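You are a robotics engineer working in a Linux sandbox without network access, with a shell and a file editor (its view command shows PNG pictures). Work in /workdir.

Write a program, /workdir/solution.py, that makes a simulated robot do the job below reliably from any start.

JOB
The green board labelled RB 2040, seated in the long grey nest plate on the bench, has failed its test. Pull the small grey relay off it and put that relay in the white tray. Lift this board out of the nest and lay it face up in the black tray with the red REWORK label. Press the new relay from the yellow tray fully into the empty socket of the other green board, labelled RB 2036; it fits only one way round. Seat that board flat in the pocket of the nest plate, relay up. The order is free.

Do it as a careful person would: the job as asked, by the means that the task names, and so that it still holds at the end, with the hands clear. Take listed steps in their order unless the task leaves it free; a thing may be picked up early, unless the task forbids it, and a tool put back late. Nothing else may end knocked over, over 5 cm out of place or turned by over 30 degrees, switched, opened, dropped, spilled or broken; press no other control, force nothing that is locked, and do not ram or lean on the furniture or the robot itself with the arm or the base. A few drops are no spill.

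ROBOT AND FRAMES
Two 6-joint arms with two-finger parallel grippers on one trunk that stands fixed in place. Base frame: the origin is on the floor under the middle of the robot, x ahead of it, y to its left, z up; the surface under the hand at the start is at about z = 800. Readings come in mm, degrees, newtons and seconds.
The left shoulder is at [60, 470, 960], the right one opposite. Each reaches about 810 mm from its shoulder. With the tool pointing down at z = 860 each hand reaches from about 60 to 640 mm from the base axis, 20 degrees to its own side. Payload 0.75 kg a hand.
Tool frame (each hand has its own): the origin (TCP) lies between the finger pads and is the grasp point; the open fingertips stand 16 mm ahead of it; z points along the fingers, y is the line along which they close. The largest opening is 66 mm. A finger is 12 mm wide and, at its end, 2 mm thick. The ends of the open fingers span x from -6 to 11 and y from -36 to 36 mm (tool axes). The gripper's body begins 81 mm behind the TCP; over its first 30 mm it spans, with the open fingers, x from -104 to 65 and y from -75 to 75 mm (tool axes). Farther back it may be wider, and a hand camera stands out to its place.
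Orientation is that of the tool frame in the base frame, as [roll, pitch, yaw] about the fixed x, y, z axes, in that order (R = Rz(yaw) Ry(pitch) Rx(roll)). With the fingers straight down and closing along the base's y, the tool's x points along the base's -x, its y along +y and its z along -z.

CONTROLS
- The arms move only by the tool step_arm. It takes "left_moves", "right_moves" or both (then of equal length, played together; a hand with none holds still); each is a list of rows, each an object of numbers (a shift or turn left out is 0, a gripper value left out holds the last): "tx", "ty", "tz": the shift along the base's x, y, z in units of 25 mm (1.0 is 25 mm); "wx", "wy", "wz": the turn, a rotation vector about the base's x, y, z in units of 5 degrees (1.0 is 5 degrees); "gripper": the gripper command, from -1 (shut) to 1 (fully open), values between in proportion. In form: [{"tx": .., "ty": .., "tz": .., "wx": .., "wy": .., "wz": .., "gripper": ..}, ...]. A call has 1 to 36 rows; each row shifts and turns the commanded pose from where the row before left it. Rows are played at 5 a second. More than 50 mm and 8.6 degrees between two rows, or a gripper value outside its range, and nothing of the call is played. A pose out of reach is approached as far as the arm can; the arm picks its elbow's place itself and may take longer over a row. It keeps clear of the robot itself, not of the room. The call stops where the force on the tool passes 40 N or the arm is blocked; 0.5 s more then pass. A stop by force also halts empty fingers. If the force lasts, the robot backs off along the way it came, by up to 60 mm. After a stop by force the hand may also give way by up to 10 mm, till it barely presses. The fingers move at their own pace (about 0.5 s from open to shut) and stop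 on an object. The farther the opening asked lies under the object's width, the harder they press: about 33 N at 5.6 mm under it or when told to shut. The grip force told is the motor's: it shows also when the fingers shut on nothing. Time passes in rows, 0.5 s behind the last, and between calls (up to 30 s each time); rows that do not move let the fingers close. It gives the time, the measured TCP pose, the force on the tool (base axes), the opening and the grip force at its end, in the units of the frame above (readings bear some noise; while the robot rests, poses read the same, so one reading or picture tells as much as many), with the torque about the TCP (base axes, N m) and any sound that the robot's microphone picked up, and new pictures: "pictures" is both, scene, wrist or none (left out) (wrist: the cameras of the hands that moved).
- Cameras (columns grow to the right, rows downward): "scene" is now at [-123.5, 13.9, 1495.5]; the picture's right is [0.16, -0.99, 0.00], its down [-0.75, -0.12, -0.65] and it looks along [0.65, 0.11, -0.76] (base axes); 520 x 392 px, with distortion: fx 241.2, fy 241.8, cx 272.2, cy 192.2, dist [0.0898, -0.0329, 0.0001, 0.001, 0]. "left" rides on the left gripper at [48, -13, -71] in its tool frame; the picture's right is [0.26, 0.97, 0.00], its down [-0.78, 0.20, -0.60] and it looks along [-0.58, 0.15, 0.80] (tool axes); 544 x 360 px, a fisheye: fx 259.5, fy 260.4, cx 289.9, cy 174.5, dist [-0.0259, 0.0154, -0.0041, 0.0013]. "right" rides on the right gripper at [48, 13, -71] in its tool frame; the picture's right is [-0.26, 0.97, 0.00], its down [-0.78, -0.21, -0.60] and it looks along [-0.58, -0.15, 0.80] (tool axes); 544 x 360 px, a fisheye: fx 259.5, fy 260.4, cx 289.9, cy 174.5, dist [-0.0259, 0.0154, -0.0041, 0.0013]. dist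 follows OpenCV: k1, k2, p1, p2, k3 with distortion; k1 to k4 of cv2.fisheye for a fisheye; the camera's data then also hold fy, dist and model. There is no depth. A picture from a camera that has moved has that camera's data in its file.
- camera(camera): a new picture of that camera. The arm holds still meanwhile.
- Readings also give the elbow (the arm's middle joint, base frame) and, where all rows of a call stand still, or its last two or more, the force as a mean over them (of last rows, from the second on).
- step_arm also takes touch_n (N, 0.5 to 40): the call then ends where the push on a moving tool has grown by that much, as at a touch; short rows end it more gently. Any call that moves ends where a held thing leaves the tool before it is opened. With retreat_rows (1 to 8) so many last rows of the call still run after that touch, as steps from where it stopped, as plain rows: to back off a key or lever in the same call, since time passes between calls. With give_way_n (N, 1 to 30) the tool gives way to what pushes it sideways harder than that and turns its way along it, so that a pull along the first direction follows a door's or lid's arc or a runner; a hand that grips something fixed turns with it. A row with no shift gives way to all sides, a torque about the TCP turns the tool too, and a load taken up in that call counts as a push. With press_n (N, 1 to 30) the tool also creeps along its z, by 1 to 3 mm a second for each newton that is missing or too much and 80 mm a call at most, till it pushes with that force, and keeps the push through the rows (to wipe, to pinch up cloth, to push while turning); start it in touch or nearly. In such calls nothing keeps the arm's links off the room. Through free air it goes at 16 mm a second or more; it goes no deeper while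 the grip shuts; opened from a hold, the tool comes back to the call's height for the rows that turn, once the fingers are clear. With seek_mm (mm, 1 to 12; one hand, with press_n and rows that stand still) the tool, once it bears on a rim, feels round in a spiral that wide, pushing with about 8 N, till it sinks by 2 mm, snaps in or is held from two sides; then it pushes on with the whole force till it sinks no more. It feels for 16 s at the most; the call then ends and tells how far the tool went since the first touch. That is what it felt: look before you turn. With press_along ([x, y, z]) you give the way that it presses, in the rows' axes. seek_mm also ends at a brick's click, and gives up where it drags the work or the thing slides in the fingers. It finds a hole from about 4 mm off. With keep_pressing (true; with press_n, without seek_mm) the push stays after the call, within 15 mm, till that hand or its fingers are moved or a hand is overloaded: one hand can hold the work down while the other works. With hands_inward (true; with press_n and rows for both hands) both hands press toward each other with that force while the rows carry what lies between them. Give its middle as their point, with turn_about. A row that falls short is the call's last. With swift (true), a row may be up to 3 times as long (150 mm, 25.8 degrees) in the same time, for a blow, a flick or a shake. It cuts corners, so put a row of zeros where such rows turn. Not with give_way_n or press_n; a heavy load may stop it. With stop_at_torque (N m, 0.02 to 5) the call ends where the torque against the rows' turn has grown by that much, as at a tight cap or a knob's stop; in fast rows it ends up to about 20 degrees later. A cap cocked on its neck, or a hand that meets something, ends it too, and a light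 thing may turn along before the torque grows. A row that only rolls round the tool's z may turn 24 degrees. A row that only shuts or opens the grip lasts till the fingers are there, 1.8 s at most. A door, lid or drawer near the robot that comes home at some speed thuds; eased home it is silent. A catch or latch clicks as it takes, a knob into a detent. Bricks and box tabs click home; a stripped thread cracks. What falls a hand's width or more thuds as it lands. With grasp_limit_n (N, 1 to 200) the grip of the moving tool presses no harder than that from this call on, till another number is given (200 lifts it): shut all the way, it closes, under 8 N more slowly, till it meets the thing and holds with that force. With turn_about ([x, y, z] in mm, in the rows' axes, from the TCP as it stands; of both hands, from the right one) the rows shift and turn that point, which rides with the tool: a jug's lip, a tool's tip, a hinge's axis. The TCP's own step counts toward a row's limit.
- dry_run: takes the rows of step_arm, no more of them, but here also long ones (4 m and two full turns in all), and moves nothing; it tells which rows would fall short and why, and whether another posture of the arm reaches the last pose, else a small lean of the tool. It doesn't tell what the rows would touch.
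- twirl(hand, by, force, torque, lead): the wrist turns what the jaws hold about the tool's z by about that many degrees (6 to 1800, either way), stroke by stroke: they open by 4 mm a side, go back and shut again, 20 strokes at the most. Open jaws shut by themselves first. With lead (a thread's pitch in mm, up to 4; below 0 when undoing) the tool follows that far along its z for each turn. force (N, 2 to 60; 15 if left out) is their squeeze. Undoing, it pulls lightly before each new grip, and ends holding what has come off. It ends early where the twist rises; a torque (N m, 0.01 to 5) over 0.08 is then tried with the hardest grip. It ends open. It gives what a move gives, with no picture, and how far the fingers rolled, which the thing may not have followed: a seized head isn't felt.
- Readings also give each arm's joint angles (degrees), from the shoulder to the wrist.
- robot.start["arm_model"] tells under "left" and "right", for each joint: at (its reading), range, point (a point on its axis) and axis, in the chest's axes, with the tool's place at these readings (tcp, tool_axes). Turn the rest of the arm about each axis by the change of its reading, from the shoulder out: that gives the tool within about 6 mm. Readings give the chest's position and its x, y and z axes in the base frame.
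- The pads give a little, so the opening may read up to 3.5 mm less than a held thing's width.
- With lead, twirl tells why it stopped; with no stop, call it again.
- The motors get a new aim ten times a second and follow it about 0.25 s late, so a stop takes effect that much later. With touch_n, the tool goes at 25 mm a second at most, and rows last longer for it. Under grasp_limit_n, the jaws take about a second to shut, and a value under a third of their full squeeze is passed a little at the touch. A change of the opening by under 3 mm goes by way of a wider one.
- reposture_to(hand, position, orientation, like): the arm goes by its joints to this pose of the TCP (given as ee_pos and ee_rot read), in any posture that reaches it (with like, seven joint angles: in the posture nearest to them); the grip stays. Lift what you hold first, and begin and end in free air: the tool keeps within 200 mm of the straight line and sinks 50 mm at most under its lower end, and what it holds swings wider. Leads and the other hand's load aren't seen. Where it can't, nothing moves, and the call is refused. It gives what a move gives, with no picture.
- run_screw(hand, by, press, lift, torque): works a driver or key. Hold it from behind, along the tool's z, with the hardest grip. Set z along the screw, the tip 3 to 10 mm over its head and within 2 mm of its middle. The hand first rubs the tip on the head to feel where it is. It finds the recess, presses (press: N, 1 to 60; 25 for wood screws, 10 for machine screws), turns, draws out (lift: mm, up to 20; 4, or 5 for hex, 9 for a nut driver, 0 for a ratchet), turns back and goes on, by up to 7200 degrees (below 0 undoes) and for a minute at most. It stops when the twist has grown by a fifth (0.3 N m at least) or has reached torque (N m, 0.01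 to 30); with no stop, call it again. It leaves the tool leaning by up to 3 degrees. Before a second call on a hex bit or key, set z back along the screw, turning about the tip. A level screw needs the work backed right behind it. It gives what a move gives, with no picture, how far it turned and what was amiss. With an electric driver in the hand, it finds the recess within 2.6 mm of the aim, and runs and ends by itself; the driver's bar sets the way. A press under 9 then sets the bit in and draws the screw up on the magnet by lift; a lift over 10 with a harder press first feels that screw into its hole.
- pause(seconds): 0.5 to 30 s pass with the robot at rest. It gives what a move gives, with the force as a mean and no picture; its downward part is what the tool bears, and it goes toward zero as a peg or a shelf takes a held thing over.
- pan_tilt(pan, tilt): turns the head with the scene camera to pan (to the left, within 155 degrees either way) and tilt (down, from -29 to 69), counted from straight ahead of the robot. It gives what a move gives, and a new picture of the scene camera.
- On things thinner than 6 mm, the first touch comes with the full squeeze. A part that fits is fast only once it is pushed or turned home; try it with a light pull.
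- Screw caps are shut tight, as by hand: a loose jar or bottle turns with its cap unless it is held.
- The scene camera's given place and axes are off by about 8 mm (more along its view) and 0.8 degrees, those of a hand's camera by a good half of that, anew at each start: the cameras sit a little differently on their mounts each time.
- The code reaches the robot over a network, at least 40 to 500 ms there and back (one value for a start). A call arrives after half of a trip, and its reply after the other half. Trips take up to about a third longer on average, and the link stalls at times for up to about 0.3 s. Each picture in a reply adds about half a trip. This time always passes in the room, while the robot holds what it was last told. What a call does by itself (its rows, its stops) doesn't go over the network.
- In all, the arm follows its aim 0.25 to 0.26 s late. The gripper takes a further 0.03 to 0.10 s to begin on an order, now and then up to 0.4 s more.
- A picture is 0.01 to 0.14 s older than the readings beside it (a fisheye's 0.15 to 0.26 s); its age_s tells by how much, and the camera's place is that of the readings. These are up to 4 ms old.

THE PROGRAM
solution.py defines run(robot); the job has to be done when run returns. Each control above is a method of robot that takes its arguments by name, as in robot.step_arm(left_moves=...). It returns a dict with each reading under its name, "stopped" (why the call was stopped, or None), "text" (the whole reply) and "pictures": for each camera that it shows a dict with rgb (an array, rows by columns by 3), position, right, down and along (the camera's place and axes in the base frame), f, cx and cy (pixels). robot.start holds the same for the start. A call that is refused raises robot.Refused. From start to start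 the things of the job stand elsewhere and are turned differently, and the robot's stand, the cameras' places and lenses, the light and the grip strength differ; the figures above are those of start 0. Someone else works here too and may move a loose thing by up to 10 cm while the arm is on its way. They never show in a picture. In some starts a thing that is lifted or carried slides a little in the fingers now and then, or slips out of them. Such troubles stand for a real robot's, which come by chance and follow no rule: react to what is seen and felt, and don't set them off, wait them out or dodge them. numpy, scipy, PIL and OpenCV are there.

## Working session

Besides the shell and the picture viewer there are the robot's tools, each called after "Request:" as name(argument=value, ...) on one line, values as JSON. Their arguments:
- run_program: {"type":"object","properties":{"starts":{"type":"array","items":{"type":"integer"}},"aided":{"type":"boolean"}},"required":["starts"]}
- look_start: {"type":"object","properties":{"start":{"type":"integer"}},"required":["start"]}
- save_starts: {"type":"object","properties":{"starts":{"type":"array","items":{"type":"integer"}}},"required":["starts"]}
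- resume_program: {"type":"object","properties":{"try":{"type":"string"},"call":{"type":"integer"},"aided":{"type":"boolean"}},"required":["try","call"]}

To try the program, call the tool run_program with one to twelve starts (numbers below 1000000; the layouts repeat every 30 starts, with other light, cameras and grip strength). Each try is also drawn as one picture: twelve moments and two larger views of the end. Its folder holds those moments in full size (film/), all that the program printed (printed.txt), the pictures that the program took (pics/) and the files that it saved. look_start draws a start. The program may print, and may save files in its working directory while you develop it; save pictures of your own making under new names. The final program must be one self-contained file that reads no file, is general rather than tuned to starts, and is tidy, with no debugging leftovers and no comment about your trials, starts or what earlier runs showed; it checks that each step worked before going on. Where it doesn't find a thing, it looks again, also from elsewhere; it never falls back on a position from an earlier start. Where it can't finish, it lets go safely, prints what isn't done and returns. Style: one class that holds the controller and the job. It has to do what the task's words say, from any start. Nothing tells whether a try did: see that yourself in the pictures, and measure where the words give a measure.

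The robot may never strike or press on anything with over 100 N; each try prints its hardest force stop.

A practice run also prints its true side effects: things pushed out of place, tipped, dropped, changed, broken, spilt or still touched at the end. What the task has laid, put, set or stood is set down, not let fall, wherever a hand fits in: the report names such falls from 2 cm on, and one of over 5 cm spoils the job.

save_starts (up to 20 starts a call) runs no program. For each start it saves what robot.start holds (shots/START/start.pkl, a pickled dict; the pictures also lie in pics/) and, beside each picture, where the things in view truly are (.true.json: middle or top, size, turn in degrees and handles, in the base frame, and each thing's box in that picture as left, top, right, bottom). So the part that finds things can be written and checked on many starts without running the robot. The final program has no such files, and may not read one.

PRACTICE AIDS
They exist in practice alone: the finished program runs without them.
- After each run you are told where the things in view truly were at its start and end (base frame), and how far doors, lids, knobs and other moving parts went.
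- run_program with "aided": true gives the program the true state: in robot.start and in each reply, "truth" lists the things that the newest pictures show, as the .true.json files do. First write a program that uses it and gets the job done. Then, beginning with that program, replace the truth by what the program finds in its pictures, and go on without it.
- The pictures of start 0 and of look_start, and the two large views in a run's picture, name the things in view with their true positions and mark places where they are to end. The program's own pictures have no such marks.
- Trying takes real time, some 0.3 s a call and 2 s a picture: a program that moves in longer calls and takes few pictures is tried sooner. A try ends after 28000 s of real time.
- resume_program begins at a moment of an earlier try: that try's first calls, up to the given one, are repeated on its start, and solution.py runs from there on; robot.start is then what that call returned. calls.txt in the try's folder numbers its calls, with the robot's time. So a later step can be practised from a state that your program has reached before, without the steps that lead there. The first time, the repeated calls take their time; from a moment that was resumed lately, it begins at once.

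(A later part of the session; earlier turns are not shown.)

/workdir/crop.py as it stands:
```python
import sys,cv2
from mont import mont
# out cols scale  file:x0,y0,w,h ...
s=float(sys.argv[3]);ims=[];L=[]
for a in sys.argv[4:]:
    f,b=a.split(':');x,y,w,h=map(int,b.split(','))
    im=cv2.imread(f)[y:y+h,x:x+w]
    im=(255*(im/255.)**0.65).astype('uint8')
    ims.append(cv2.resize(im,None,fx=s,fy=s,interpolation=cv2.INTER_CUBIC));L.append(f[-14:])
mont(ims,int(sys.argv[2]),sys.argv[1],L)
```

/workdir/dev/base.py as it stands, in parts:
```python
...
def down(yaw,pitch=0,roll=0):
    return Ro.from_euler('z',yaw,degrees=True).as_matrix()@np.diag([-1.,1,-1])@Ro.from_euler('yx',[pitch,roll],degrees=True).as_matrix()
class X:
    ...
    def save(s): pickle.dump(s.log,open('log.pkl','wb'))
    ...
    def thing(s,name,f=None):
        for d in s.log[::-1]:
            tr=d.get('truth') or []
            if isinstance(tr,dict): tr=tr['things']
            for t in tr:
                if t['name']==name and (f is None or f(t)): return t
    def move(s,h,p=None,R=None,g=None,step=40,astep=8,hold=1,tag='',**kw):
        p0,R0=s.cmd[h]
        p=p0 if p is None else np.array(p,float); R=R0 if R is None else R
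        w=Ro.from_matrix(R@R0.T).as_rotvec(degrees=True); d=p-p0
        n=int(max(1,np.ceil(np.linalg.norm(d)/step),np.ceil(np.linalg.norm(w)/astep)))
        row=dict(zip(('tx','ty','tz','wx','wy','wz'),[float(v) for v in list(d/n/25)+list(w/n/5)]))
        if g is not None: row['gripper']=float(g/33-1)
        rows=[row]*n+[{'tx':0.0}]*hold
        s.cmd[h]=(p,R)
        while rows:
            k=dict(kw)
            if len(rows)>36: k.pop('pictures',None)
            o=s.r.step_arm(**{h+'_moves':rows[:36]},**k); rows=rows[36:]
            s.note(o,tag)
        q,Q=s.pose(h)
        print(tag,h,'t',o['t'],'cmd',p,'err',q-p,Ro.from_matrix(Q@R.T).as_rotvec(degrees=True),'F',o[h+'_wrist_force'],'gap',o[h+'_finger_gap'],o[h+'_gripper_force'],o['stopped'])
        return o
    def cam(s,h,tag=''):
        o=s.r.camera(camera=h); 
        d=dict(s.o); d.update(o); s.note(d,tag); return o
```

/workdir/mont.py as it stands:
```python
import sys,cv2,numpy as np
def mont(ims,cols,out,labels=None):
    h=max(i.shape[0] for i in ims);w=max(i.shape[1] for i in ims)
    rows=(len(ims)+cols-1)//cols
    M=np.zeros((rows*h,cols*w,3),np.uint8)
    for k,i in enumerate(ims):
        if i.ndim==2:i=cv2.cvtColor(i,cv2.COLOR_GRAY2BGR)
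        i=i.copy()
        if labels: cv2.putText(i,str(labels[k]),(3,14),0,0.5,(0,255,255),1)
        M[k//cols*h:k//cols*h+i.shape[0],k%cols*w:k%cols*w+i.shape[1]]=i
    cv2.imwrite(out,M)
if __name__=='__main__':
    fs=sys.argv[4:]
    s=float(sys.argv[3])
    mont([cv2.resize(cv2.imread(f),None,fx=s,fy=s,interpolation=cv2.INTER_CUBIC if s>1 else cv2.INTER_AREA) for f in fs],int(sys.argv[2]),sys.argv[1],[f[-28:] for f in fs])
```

View /workdir/view/a.png

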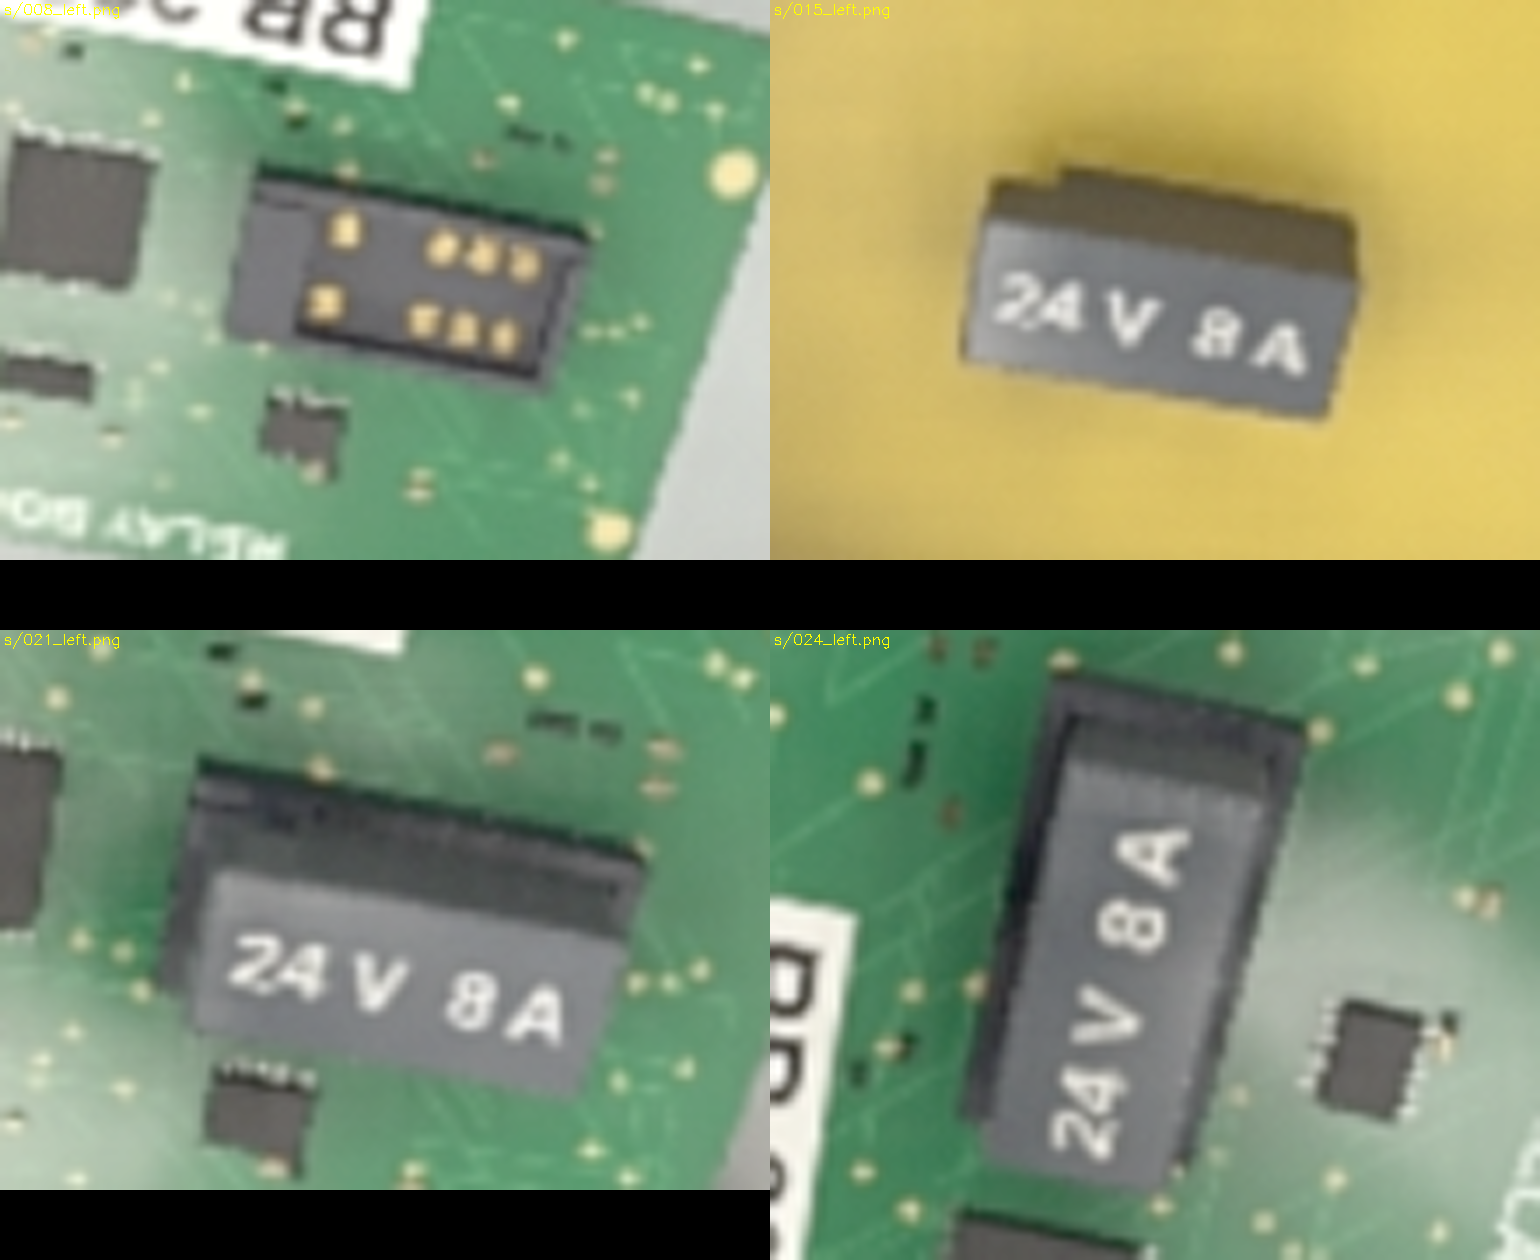

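```bash
cd /workdir; cat > dev/e2.py <<'E'
def run(robot):
    x=X(robot)
    try:
        b2=np.array(x.thing('empty-socket board')['centre']); b1=np.array(x.thing('relay board')['centre'])
        nr=np.array(x.thing('plug-in relay',lambda t:t['centre'][2]<815)['centre'])
        x.move('left',b2+[-30,0,80],down(0));x.cam('left')
        x.move('left',b2+[-10,0,45],down(0),hold=10);x.cam('left')
        for yaw in (0,45,90,135,-45,-90,-135,-180):
            b2=np.array(x.thing('empty-socket board')['centre'])
            R=down(yaw)
            x.move('left',b2+[0,0,42]+R[:,0]*5,R,hold=2);x.cam('left','b2')
        for yaw in (-180,-90,0,90):
            R=down(yaw,30)
            x.move('left',b2+[0,0,45]+down(yaw)[:,0]*0,R,hold=2);x.cam('left','b2')
        for yaw in (0,-90):
            R=down(yaw,-25)
            x.move('left',b2+[0,0,42]+down(yaw)[:,0]*20,R,hold=2);x.cam('left','b2')
        x.move('left',b2+[0,0,120],down(0))
        x.move('left',nr+[0,0,100],down(0))
        for yaw,pt in ((0,0),(-45,0),(-90,0),(45,0),(0,-25)):
            x.move('left',nr+[0,0,42],down(yaw,pt),hold=2);x.cam('left','nr')
        x.move('left',[330,130,1000],down(0))
        x.move('right',[300,-150,960],down(90,-50),hold=2);x.cam('right','see');x.cam('scene')
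        x.move('left',None,down(-90),hold=2);x.cam('right','see');x.cam('left','see');x.cam('scene')
        x.move('right',[330,-400,1000],down(0))
        x.move('left',[301,156,900],down(0))
        for g in (66,45,30,12,6,0):
            x.move('left',g=g,hold=4);x.cam('left','fing')
    finally: x.save()
E
cat dev/base.py dev/e2.py > solution.py; python3 -c "
exec(open('dev/base.py').read()); print(down(0,30))"
```

```text
[[-0.87  0.   -0.5 ]
 [ 0.    1.    0.  ]
 [ 0.5   0.   -0.87]]
```

Request:
run_program(starts=[0], aided=true)

```text
start 0: the program ran to its end; ended at 111 s after 66 calls; force stops 0; side effects: none; picture: runs/004_start0/film.png
truly, at the start (base frame, mm): relay board middle [500.0, 112.0, 816.0], turned 90.0 degrees; plug-in relay middle [496.0, 130.0, 820.0], turned 90.0 degrees; weighing tray middle [301.0, 156.0, 817.0], turned -101.0 degrees; rework tray top [297.0, -110.0, 804.0], turned -88.0 degrees; empty-socket board middle [289.0, 305.0, 806.0], turned 90.0 degrees; grey nest pocket top [500.0, 112.0, 809.0], turned 90.0 degrees; lid valve lever middle [552.0, -445.0, 896.0], turned to -25.0 degrees (shut -25.0, open 25.0); plug-in relay middle [445.0, 367.0, 810.0], turned 90.0 degrees; relay tray middle [430.0, 392.0, 809.0], turned 90.0 degrees; tool drawer middle [408.0, -410.0, 617.0], slid to 0.0 (shut 0.0, open 380.0); nest plate middle [500.0, 82.0, 812.0], turned 90.0 degrees
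truly, at the end (base frame, mm): relay board middle [500.0, 112.0, 816.0], turned 90.0 degrees; plug-in relay middle [496.0, 130.0, 820.0], turned 90.0 degrees; weighing tray middle [301.0, 156.0, 817.0], turned -101.0 degrees; rework tray top [297.0, -110.0, 804.0], turned -88.0 degrees; empty-socket board middle [289.0, 305.0, 806.0], turned 90.0 degrees; grey nest pocket top [500.0, 112.0, 809.0], turned 90.0 degrees; nest plate middle [500.0, 82.0, 812.0], turned 90.0 degrees; lid valve lever middle [552.0, -445.0, 896.0], turned to -25.0 degrees (shut -25.0, open 25.0); plug-in relay middle [445.0, 367.0, 810.0], turned 90.0 degrees; relay tray middle [430.0, 392.0, 809.0], turned 90.0 degrees; rework tray middle [297.0, -110.0, 811.0], turned -88.0 degrees; tool drawer middle [408.0, -410.0, 617.0], slid to 0.0 (shut 0.0, open 380.0)
truly, parts that move: lid valve lever turns from -25 (shut) to 25 (open) degrees: -25 at the start, -25 to -25 on the way, -25 at the end; tool drawer slides from 0 (shut) to 380 (open) mm: 0 at the start, 0 to 0 on the way, 0 at the end; start button slides from 0 (shut) to 4 (open) mm: -0 at the start, -0 to -0 on the way, -0 at the end; reset button slides from 0 (shut) to 4 (open) mm: -0 at the start, -0 to -0 on the way, -0 at the end; emergency stop button slides from 0 (shut) to 8 (open) mm: 0 at the start, 0 to 0 on the way, 0 at the end; mode dial turns from 0 (shut) to 120 (open) degrees: 0 at the start, 0 to 0 on the way, 0 at the end; outer clamp bar turns from 0 (shut) to 88 (open) degrees: 0 at the start, 0 to 0 on the way, 0 at the end; outer toggle clamp turns from 0 (shut) to 58 (open) degrees: -0 at the start, -0 to -0 on the way, -0 at the end
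 [-4.6, 5.0, 2.2] gap 66.0 0.0 None
 left t 42.2 cmd [289. 305. 851.] err [-3.3  0.9 -5.2] [ 0.43  1.   -0.45] F [11.7, -7.0, -5.4] gap 66.0 0.0 None
 left t 46.5 cmd [289. 305. 851.] err [-4.   1.3 -3.1] [1.19 1.14 0.06] F [10.0, -2.1, -9.3] gap 66.0 0.0 None
 left t 50.8 cmd [269. 305. 848.] err [-1.4  2.7 -1. ] [0.73 0.1  0.14] F [7.6, -9.7, -4.8] gap 66.0 0.0 None
 left t 54.9 cmd [289. 325. 848.] err [-2.1  0.5  2.5] [-0.3   0.63 -0.1 ] F [-10.8, 0.9, 1.1] gap 66.0 0.0 None
 left t 58.8 cmd [289. 305. 926.] err [-1.9  2.4  2.5] [-0.3 -0.5 -0.3] F [-8.1, 7.9, -3.3] gap 66.0 0.0 None
 left t 60.9 cmd [445. 367. 910.] err [-1.2  0.9  1.5] [-0.2 -0.5 -0.3] F [-14.0, 3.7, -1.9] gap 66.0 0.0 None
 left t 62.5 cmd [445. 367. 852.] err [ 0.4 -0.4  3.4] [-0.3 -0.7 -0.4] F [0.6, 0.3, 6.8] gap 66.0 0.1 None
 left t 65.4 cmd [445. 367. 852.] err [-1.3  0.3  1.3] [-0.71  0.14  0.3 ] F [-0.8, 1.0, 3.0] gap 66.0 0.0 None
 left t 68.3 cmd [445. 367. 852.] err [-2.7  0.8  0.6] [-0.5  1.  -0. ] F [-9.1, 2.3, 1.0] gap 66.0 0.1 None
 left t 73.5 cmd [445. 367. 852.] err [-2.1  0.1 -2.1] [ 0.42  0.14 -0.4 ] F [7.4, -2.1, 1.4] gap 66.0 0.0 None
 left t 76.8 cmd [445. 367. 852.] err [-4.5  0.8 -9.8] [ 0.28  1.4  -0.18] F [12.3, -4.6, -5.0] gap 66.0 0.2 None
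 left t 79.9 cmd [ 330.  130. 1000.] err [-2.2  3.2  1.1] [ 0.3 -0.6 -0.2] F [-9.1, 10.4, -3.5] gap 66.0 0.0 None
 right t 83.7 cmd [ 300. -150.  960.] err [-5.  -3.1  2.9] [ 0.31  0.83 -0.3 ] F [-9.9, -8.6, 0.1] gap 65.9 0.0 None
 left t 88.3 cmd [ 330.  130. 1000.] err [-0.9  0.8 -0.7] [-0.   0.9  0.1] F [-10.0, 12.5, -4.9] gap 66.0 0.0 None
 right t 93.3 cmd [ 330. -400. 1000.] err [-2.5 -0.6  4.1] [-0.3 -0.6  0.4] F [-12.9, -2.2, -6.6] gap 65.9 0.0 None
 left t 96.7 cmd [301. 156. 900.] err [-0.8  3.1 -7.3] [ 1.1   0.6  -0.51] F [8.1, -11.0, -1.2] gap 66.0 0.1 None
 left t 98.5 cmd [301. 156. 900.] err [-0.9  3.2 -7.3] [ 1.1   0.6  -0.51] F [6.4, -9.1, -1.7] gap 66.0 0.1 None
 left t 101.1 cmd [301. 156. 900.] err [-1.   3.3 -7.1] [1.1 0.5 0.1] F [3.7, -5.0, -2.4] gap 44.9 0.1 None
 left t 103.6 cmd [301. 156. 900.] err [-1.   3.2 -7.6] [ 1.   0.4 -0.1] F [3.6, -2.6, -5.5] gap 30.0 0.1 None
 left t 106.1 cmd [301. 156. 900.] err [-1.1  3.2 -7.3] [ 1.   0.3 -0. ] F [5.1, -4.2, -3.8] gap 11.8 0.0 None
 left t 108.4 cmd [301. 156. 900.] err [-1.3  3.1 -7.1] [ 1.   0.3 -0. ] F [5.6, -6.0, -2.3] gap 6.1 0.0 None
 left t 110.8 cmd [301. 156. 900.] err [-1.6  3.  -6.9] [ 0.9  0.4 -0. ] F [-1.0, 0.7, -4.6] gap 0.0 26.0 None
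```

```bash
cd /workdir; P=runs/004_start0/pics; ls $P/*.png | xargs -n1 basename | tr '\n' ' '; python3 mont.py view/a.png 3 1 $(ls $P/*left.png | sed -n 3,17p); python3 mont.py view/b.png 2 1.5 $(ls $P/*right.png $P/*scene.png| grep -v 000_)
```

```text
000_left.png 000_right.png 000_scene.png 002_left.png 005_left.png 007_left.png 009_left.png 012_left.png 015_left.png 018_left.png 020_left.png 023_left.png 025_left.png 028_left.png 030_left.png 033_left.png 035_left.png 038_left.png 040_left.png 045_left.png 048_left.png 050_left.png 053_left.png 055_left.png 059_right.png 060_scene.png 062_right.png 063_left.png 064_scene.png 069_left.png 071_left.png 074_left.png 076_left.png 078_left.png 081_left.png 
```

View /workdir/view/a.png

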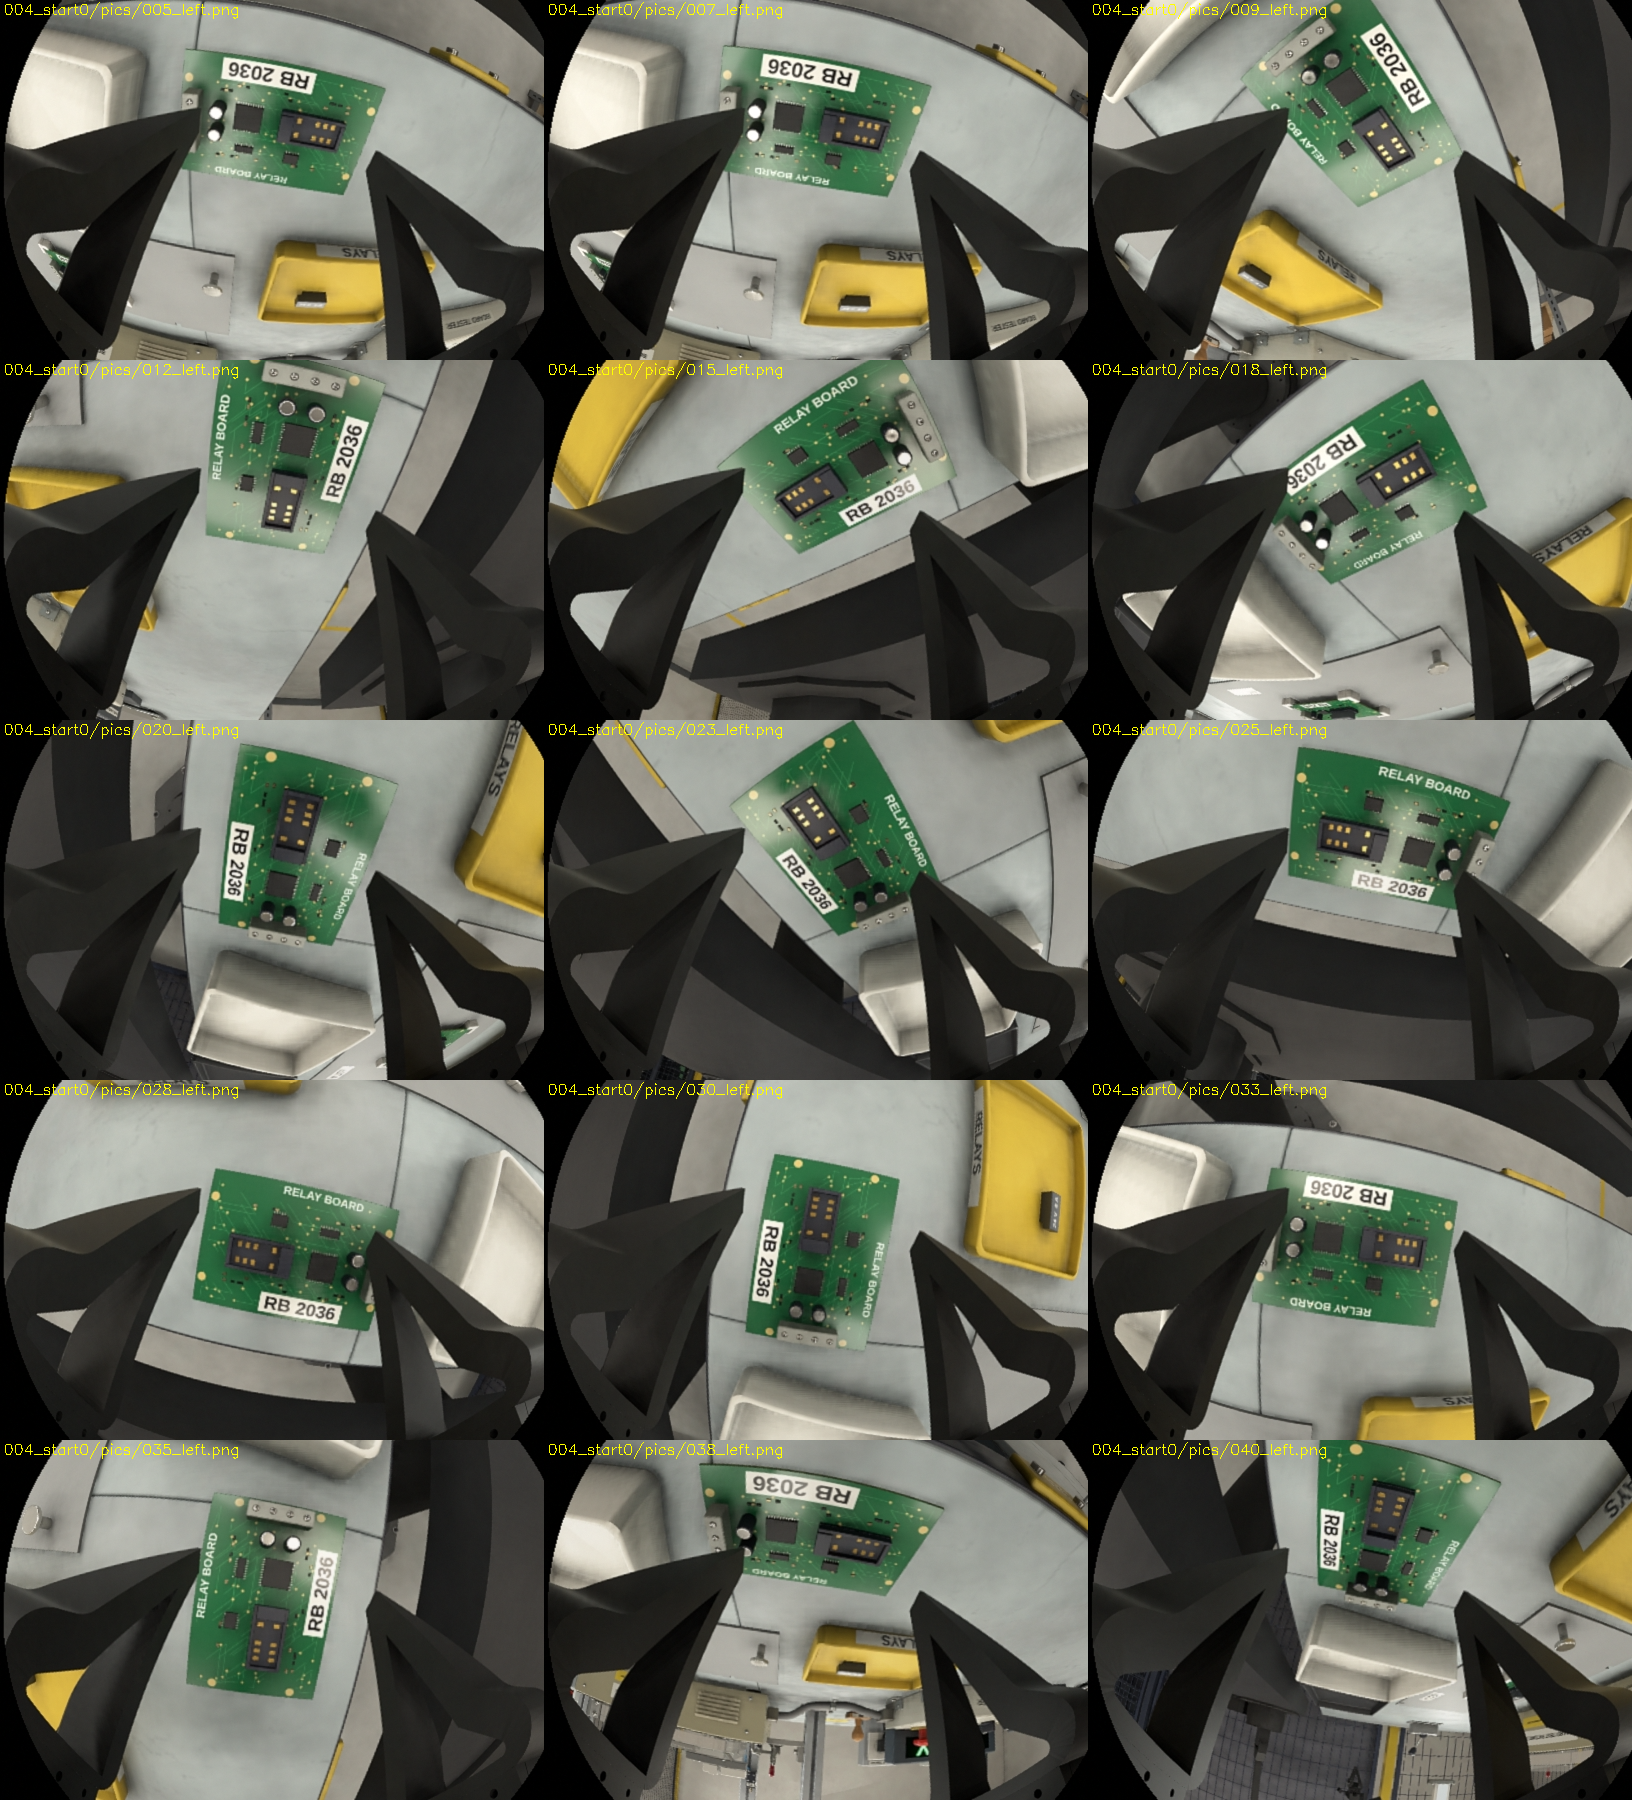

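View /workdir/view/b.png

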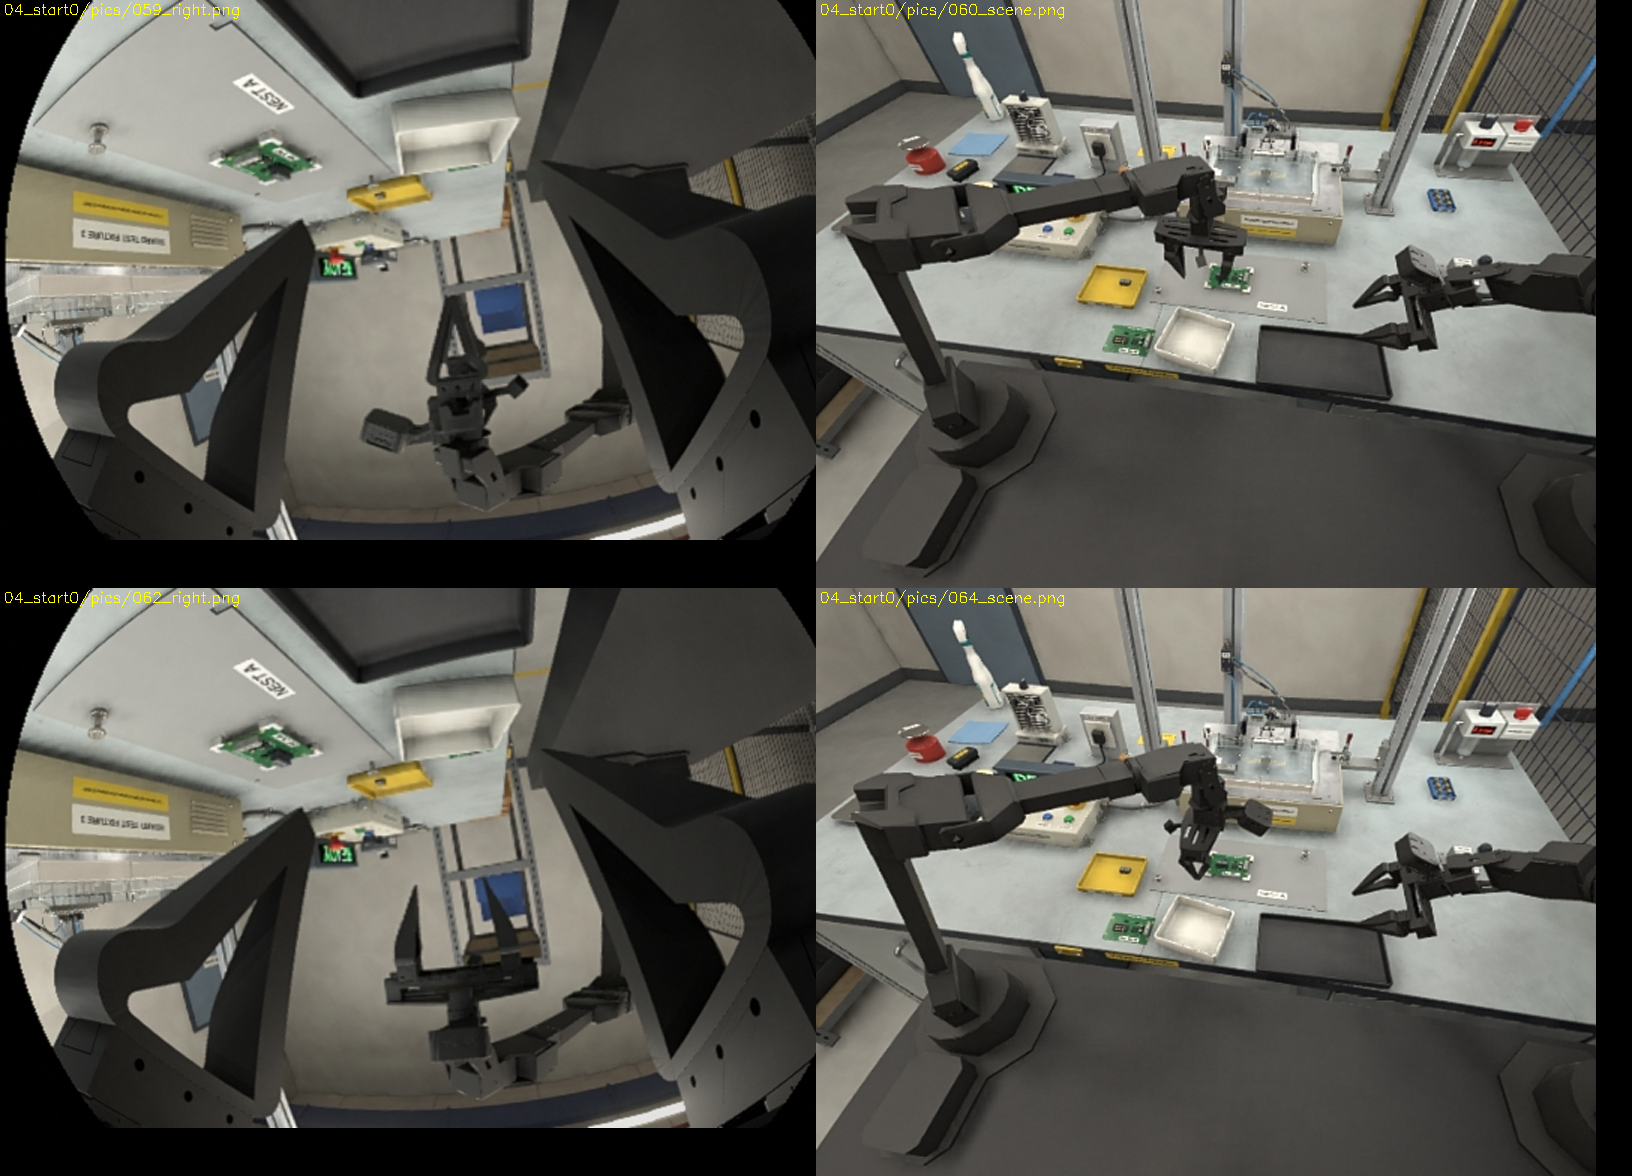

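```bash
cd /workdir; P=runs/004_start0/pics; python3 crop.py view/a.png 2 5 $P/059_right.png:225,185,150,160 $P/062_right.png:235,185,150,160; python3 crop.py view/b.png 3 4 $P/045_left.png:205,65,130,100 $P/048_left.png:205,65,130,100 $P/050_left.png:205,65,130,100 $P/053_left.png:205,65,130,100 $P/055_left.png:205,35,130,100; python3 mont.py view/c.png 3 1 $P/{069,071,074,076,078,081}_left.png
```

```text
(no output)
```

View /workdir/view/a.png

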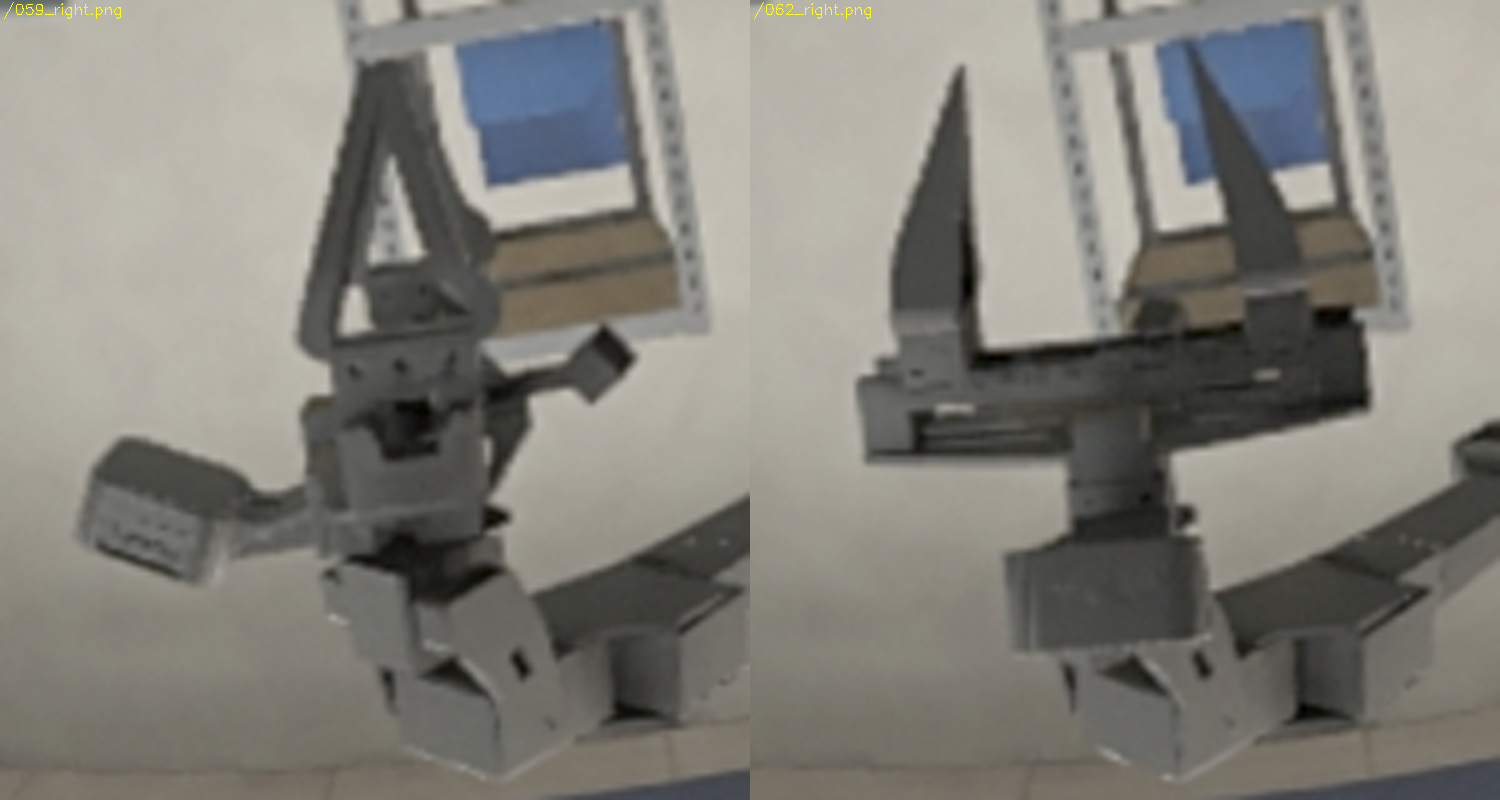

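View /workdir/view/b.png

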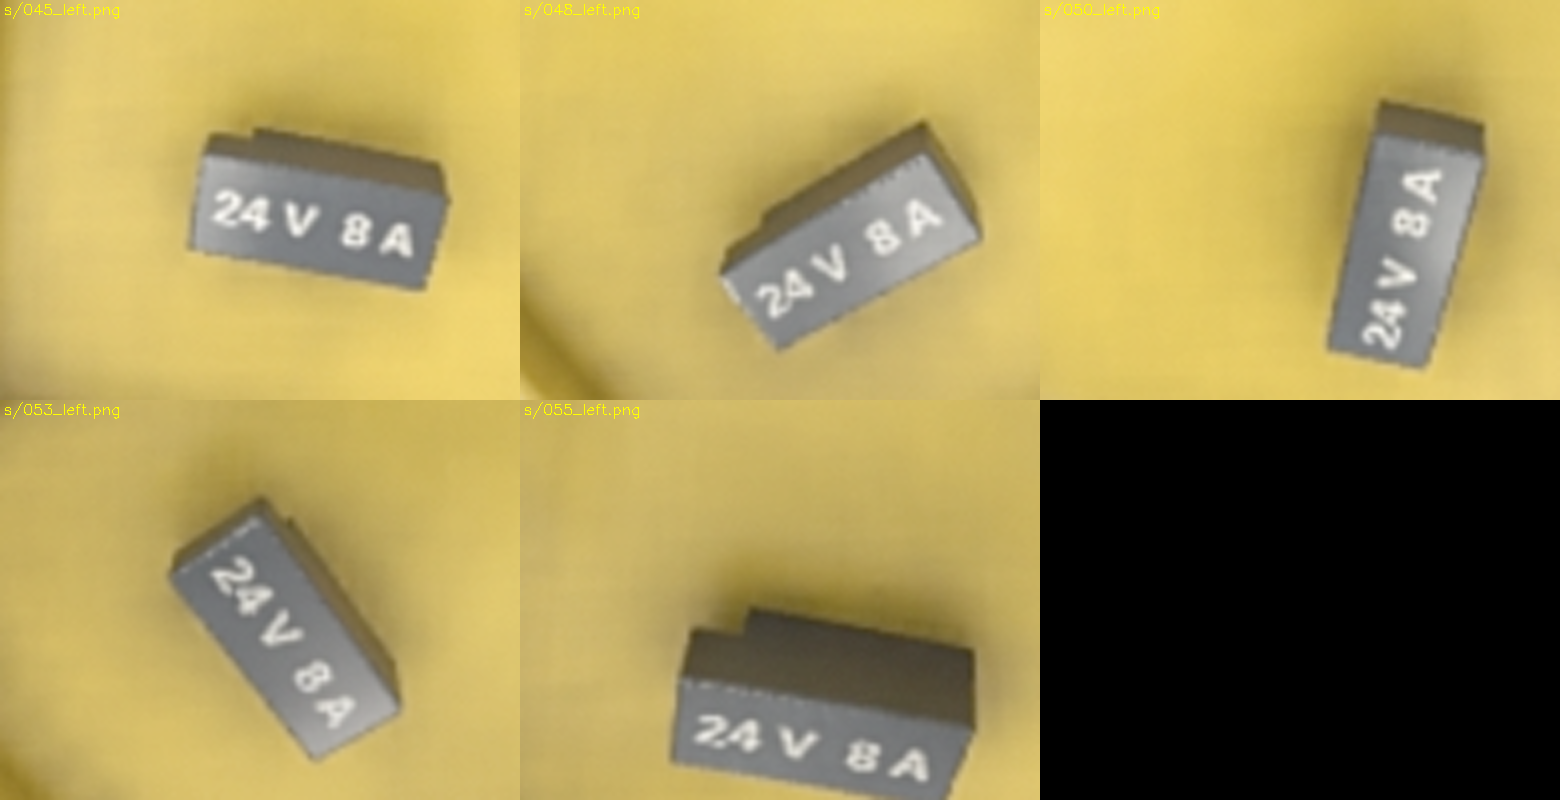

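View /workdir/view/c.png

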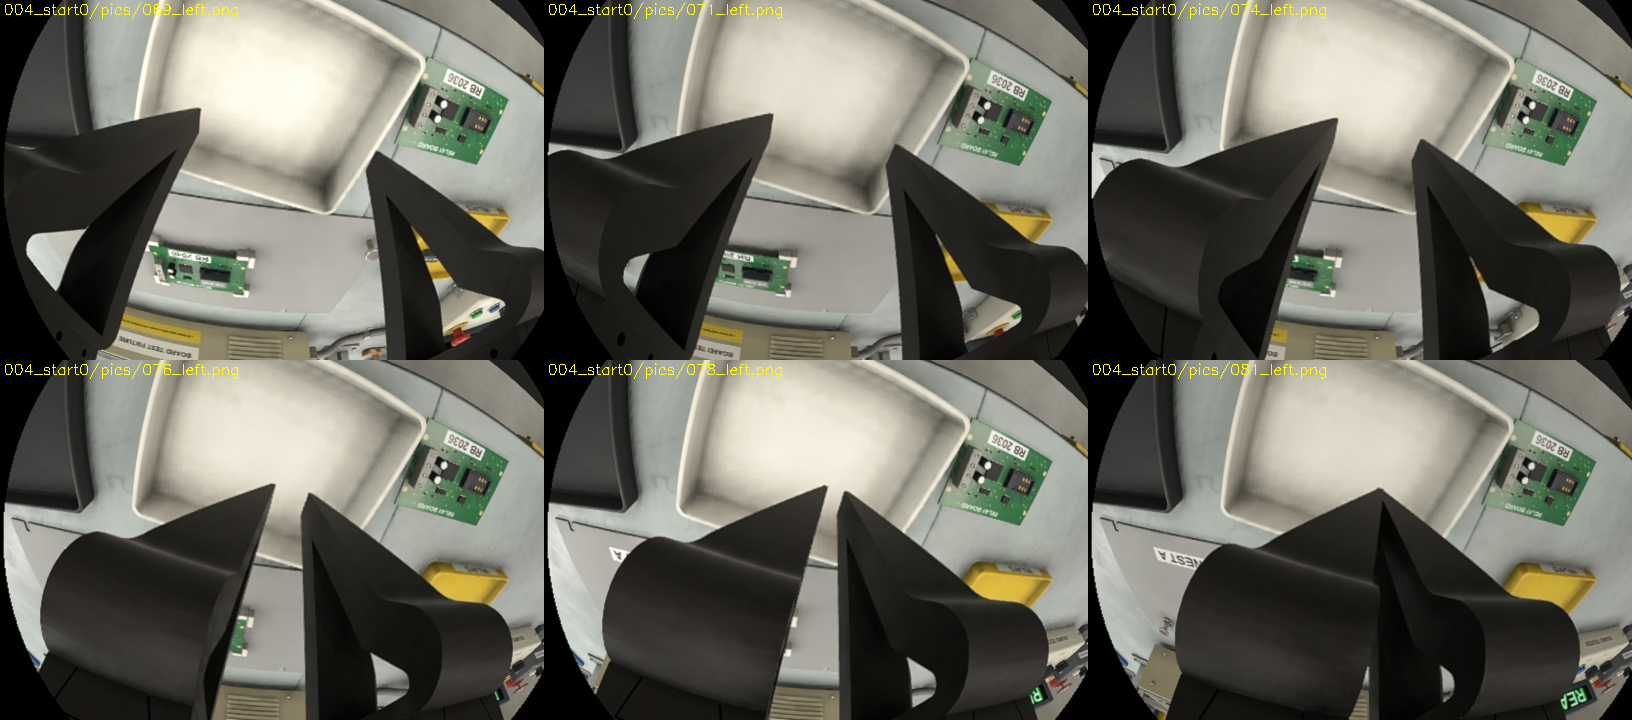

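```bash
cd /workdir; cat > dev/geo.py <<'E'
import numpy as np, cv2, pickle, sys
from scipy.spatial.transform import Rotation as Ro
from scipy.optimize import least_squares
from scipy import ndimage as ndi
sys.path.insert(0,'/workdir')
from mont import mont
np.set_printoptions(precision=2,suppress=True,linewidth=200)
def T(R=np.eye(3),p=(0,0,0)):
    M=np.eye(4);M[:3,:3]=R;M[:3,3]=p;return M
inv=np.linalg.inv
def app(M,P): return np.asarray(P,float)@M[:3,:3].T+M[:3,3]
def rz(a): return Ro.from_euler('z',a,degrees=True).as_matrix()
def ex(v): return T(Ro.from_rotvec(v[3:],degrees=True).as_matrix(),v[:3])
def lg(M): return np.r_[M[:3,3],Ro.from_matrix(M[:3,:3]).as_rotvec(degrees=True)]
def campose(c): return T(np.c_[c['right'],c['down'],c['along']],c['position'])
def tool(o,h): return T(Ro.from_euler('xyz',o[h+'_ee_rot'],degrees=True).as_matrix(),o[h+'_ee_pos'])
def proj(c,P):
    x,y,z=P[...,0],P[...,1],P[...,2];k=c['dist']
    if c['model']=='fisheye':
        r=np.hypot(x,y)+1e-9;t=np.arctan2(r,z);t2=t*t
        s=t*(1+t2*(k[0]+t2*(k[1]+t2*(k[2]+t2*k[3]))))/r;a,b=x*s,y*s
    else:
        z=np.maximum(z,1e-6);x=x/z;y=y/z;r2=np.minimum(x*x+y*y,2.8);s=1+r2*(k[0]+r2*(k[1]+r2*k[4]))
        a=x*s+2*k[2]*x*y+k[3]*(r2+2*x*x);b=y*s+k[2]*(r2+2*y*y)+2*k[3]*x*y
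    return np.stack([c['f']*a+c['cx'],c['fy']*b+c['cy']],-1)
def rays(c,uv):
    uv=np.asarray(uv,float);a=(uv[...,0]-c['cx'])/c['f'];b=(uv[...,1]-c['cy'])/c['fy'];k=c['dist']
    d=np.hypot(a,b)+1e-9;t=d.copy()
    for i in range(8):
        t2=t*t;t=d/(1+t2*(k[0]+t2*(k[1]+t2*(k[2]+t2*k[3]))))
    return np.stack([np.sin(t)*a/d,np.sin(t)*b/d,np.cos(t)],-1)
def samp(img,uv,interp=cv2.INTER_LINEAR):
    uv=uv.astype(np.float32)
    return cv2.remap(img,uv[...,0],uv[...,1],interp)
def rect(c,M,x0,x1,y0,y1,res,z=0,img=None):
    X,Y=np.meshgrid(np.arange(x0,x1+1e-6,res),np.arange(y1,y0-1e-6,-res))
    return samp(c['rgb'] if img is None else img,proj(c,app(M,np.stack([X,Y,X*0+z],-1))),cv2.INTER_CUBIC)
def load(run):
    return pickle.load(open(f'/workdir/runs/{run}/log.pkl','rb'))
def gam(im,g=0.65): return (255*(np.clip(im,0,255)/255.)**g).astype('uint8')
def bgr(im): return np.ascontiguousarray(im[...,::-1])
E
cat > dev/ba0.py <<'E'
from geo import *
L=load('004_start0')
V=[o for o in L if o['tag']=='b2']
B=T(rz(90),[289,305,801.6])
ims=[];Ms=[]
t=np.linspace(-.96,.96,40)
E=np.r_[np.c_[50*t,0*t+35],np.c_[50*t,0*t-35],np.c_[0*t+50,35*t],np.c_[0*t-50,35*t]];E=np.c_[E,0*E[:,0]]
N=np.repeat([[0,1,0],[0,-1,0],[1,0,0],[-1,0,0]],40,0)
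for o in V:
    c=o['pictures']['left'];M=inv(campose(c))@B
    f=c['rgb'].astype(np.float32);g=(f[...,1]-f[...,0])/(f[...,1]+f[...,0]+30)
    dark=cv2.dilate((f.max(2)<62).astype(np.uint8),np.ones((7,7)))
    for w in (30,12,4,3):
        uv=proj(c,app(M,E));tt=proj(c,app(M,E+np.cross(N,[0,0,1])))-uv;n=np.c_[tt[:,1],-tt[:,0]];n/=np.linalg.norm(n,axis=1)[:,None]
        n*=np.sign(((proj(c,app(M,E+N))-uv)*n).sum(1))[:,None]
        s=np.arange(-w,w+.1,.25);P=uv[:,None]+s[None,:,None]*n[:,None]
        pr=-ndi.gaussian_filter1d(samp(g,P),4,axis=1,order=1)*(samp(dark,P,cv2.INTER_NEAREST)==0)*(P[...,1]>4)
        if w>5: pr*=samp(g,P+9*n[:,None])<0.05;pr*=samp(g,P+25*n[:,None])<0.05
        k=pr.argmax(1);ok=pr.max(1)>0.004;q=P[np.arange(len(k)),k]
        r=least_squares(lambda v:np.r_[((proj(c,app(M@ex(v),E))-q)*n).sum(1)[ok],v*0.05],np.zeros(6),loss='cauchy',f_scale=w/8)
        M=M@ex(r.x)
    print(ok.sum(),np.median(abs(r.fun)),lg(campose(c)@M@inv(B)@T(p=B[:3,3]))-np.r_[B[:3,3],0,0,0])
    Ms.append(M);ims.append(bgr(rect(c,M,-55,55,-40,40,0.25)))
mont(ims,4,'/workdir/view/a.png')
pickle.dump(Ms,open('/workdir/dev/Ms.pkl','wb'))
med=np.median([rect(o['pictures']['left'],M,-55,55,-40,40,0.08) for o,M in zip(V,Ms)],0).astype('uint8')
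cv2.imwrite('/workdir/view/b.png',bgr(med))
E
cd dev; python3 ba0.py
```

```text
107 0.024497639927420704 [ 0.17 -5.59  4.96 -1.56 -1.11  2.24]
73 0.03514113605304674 [ 1.36 -5.56  4.84 -0.96 -1.04  2.48]
84 0.1789101445256322 [ 1.89 -0.06  2.6  -5.01 -2.15  1.29]
51 0.19693229189760691 [  3.33 -12.89  -3.91  28.73 -15.11  -3.19]
107 0.16885471063455265 [-0.75 -4.72  4.1  -1.04 -2.25  2.18]
118 0.2402891418167587 [-0.68 -3.44  4.83 -0.89 -1.21  2.3 ]
102 0.10046454464640309 [-0.18 -2.56  5.98 -0.05 -3.7   2.31]
116 0.11911834763725221 [ 0.84 -2.6   4.   -1.6  -1.02  2.48]
124 0.04223765347349927 [-8.47 -6.34  3.73 -3.02 -0.07  1.27]
124 0.22937004960932952 [-2.94 -7.99  0.96 -2.27 -2.13  1.6 ]
116 0.0323044271705281 [ 2.72 -2.93  1.01 -0.21 -1.9   2.3 ]
108 0.22143745859963532 [ 2.27  5.38  3.39  0.19 -0.49  2.88]
80 0.220308262966948 [-10.87 -11.36   3.81   2.18   1.06   1.64]
112 0.2111091347410597 [ 0.49  5.43  3.37  0.34 -0.2   2.71]
```

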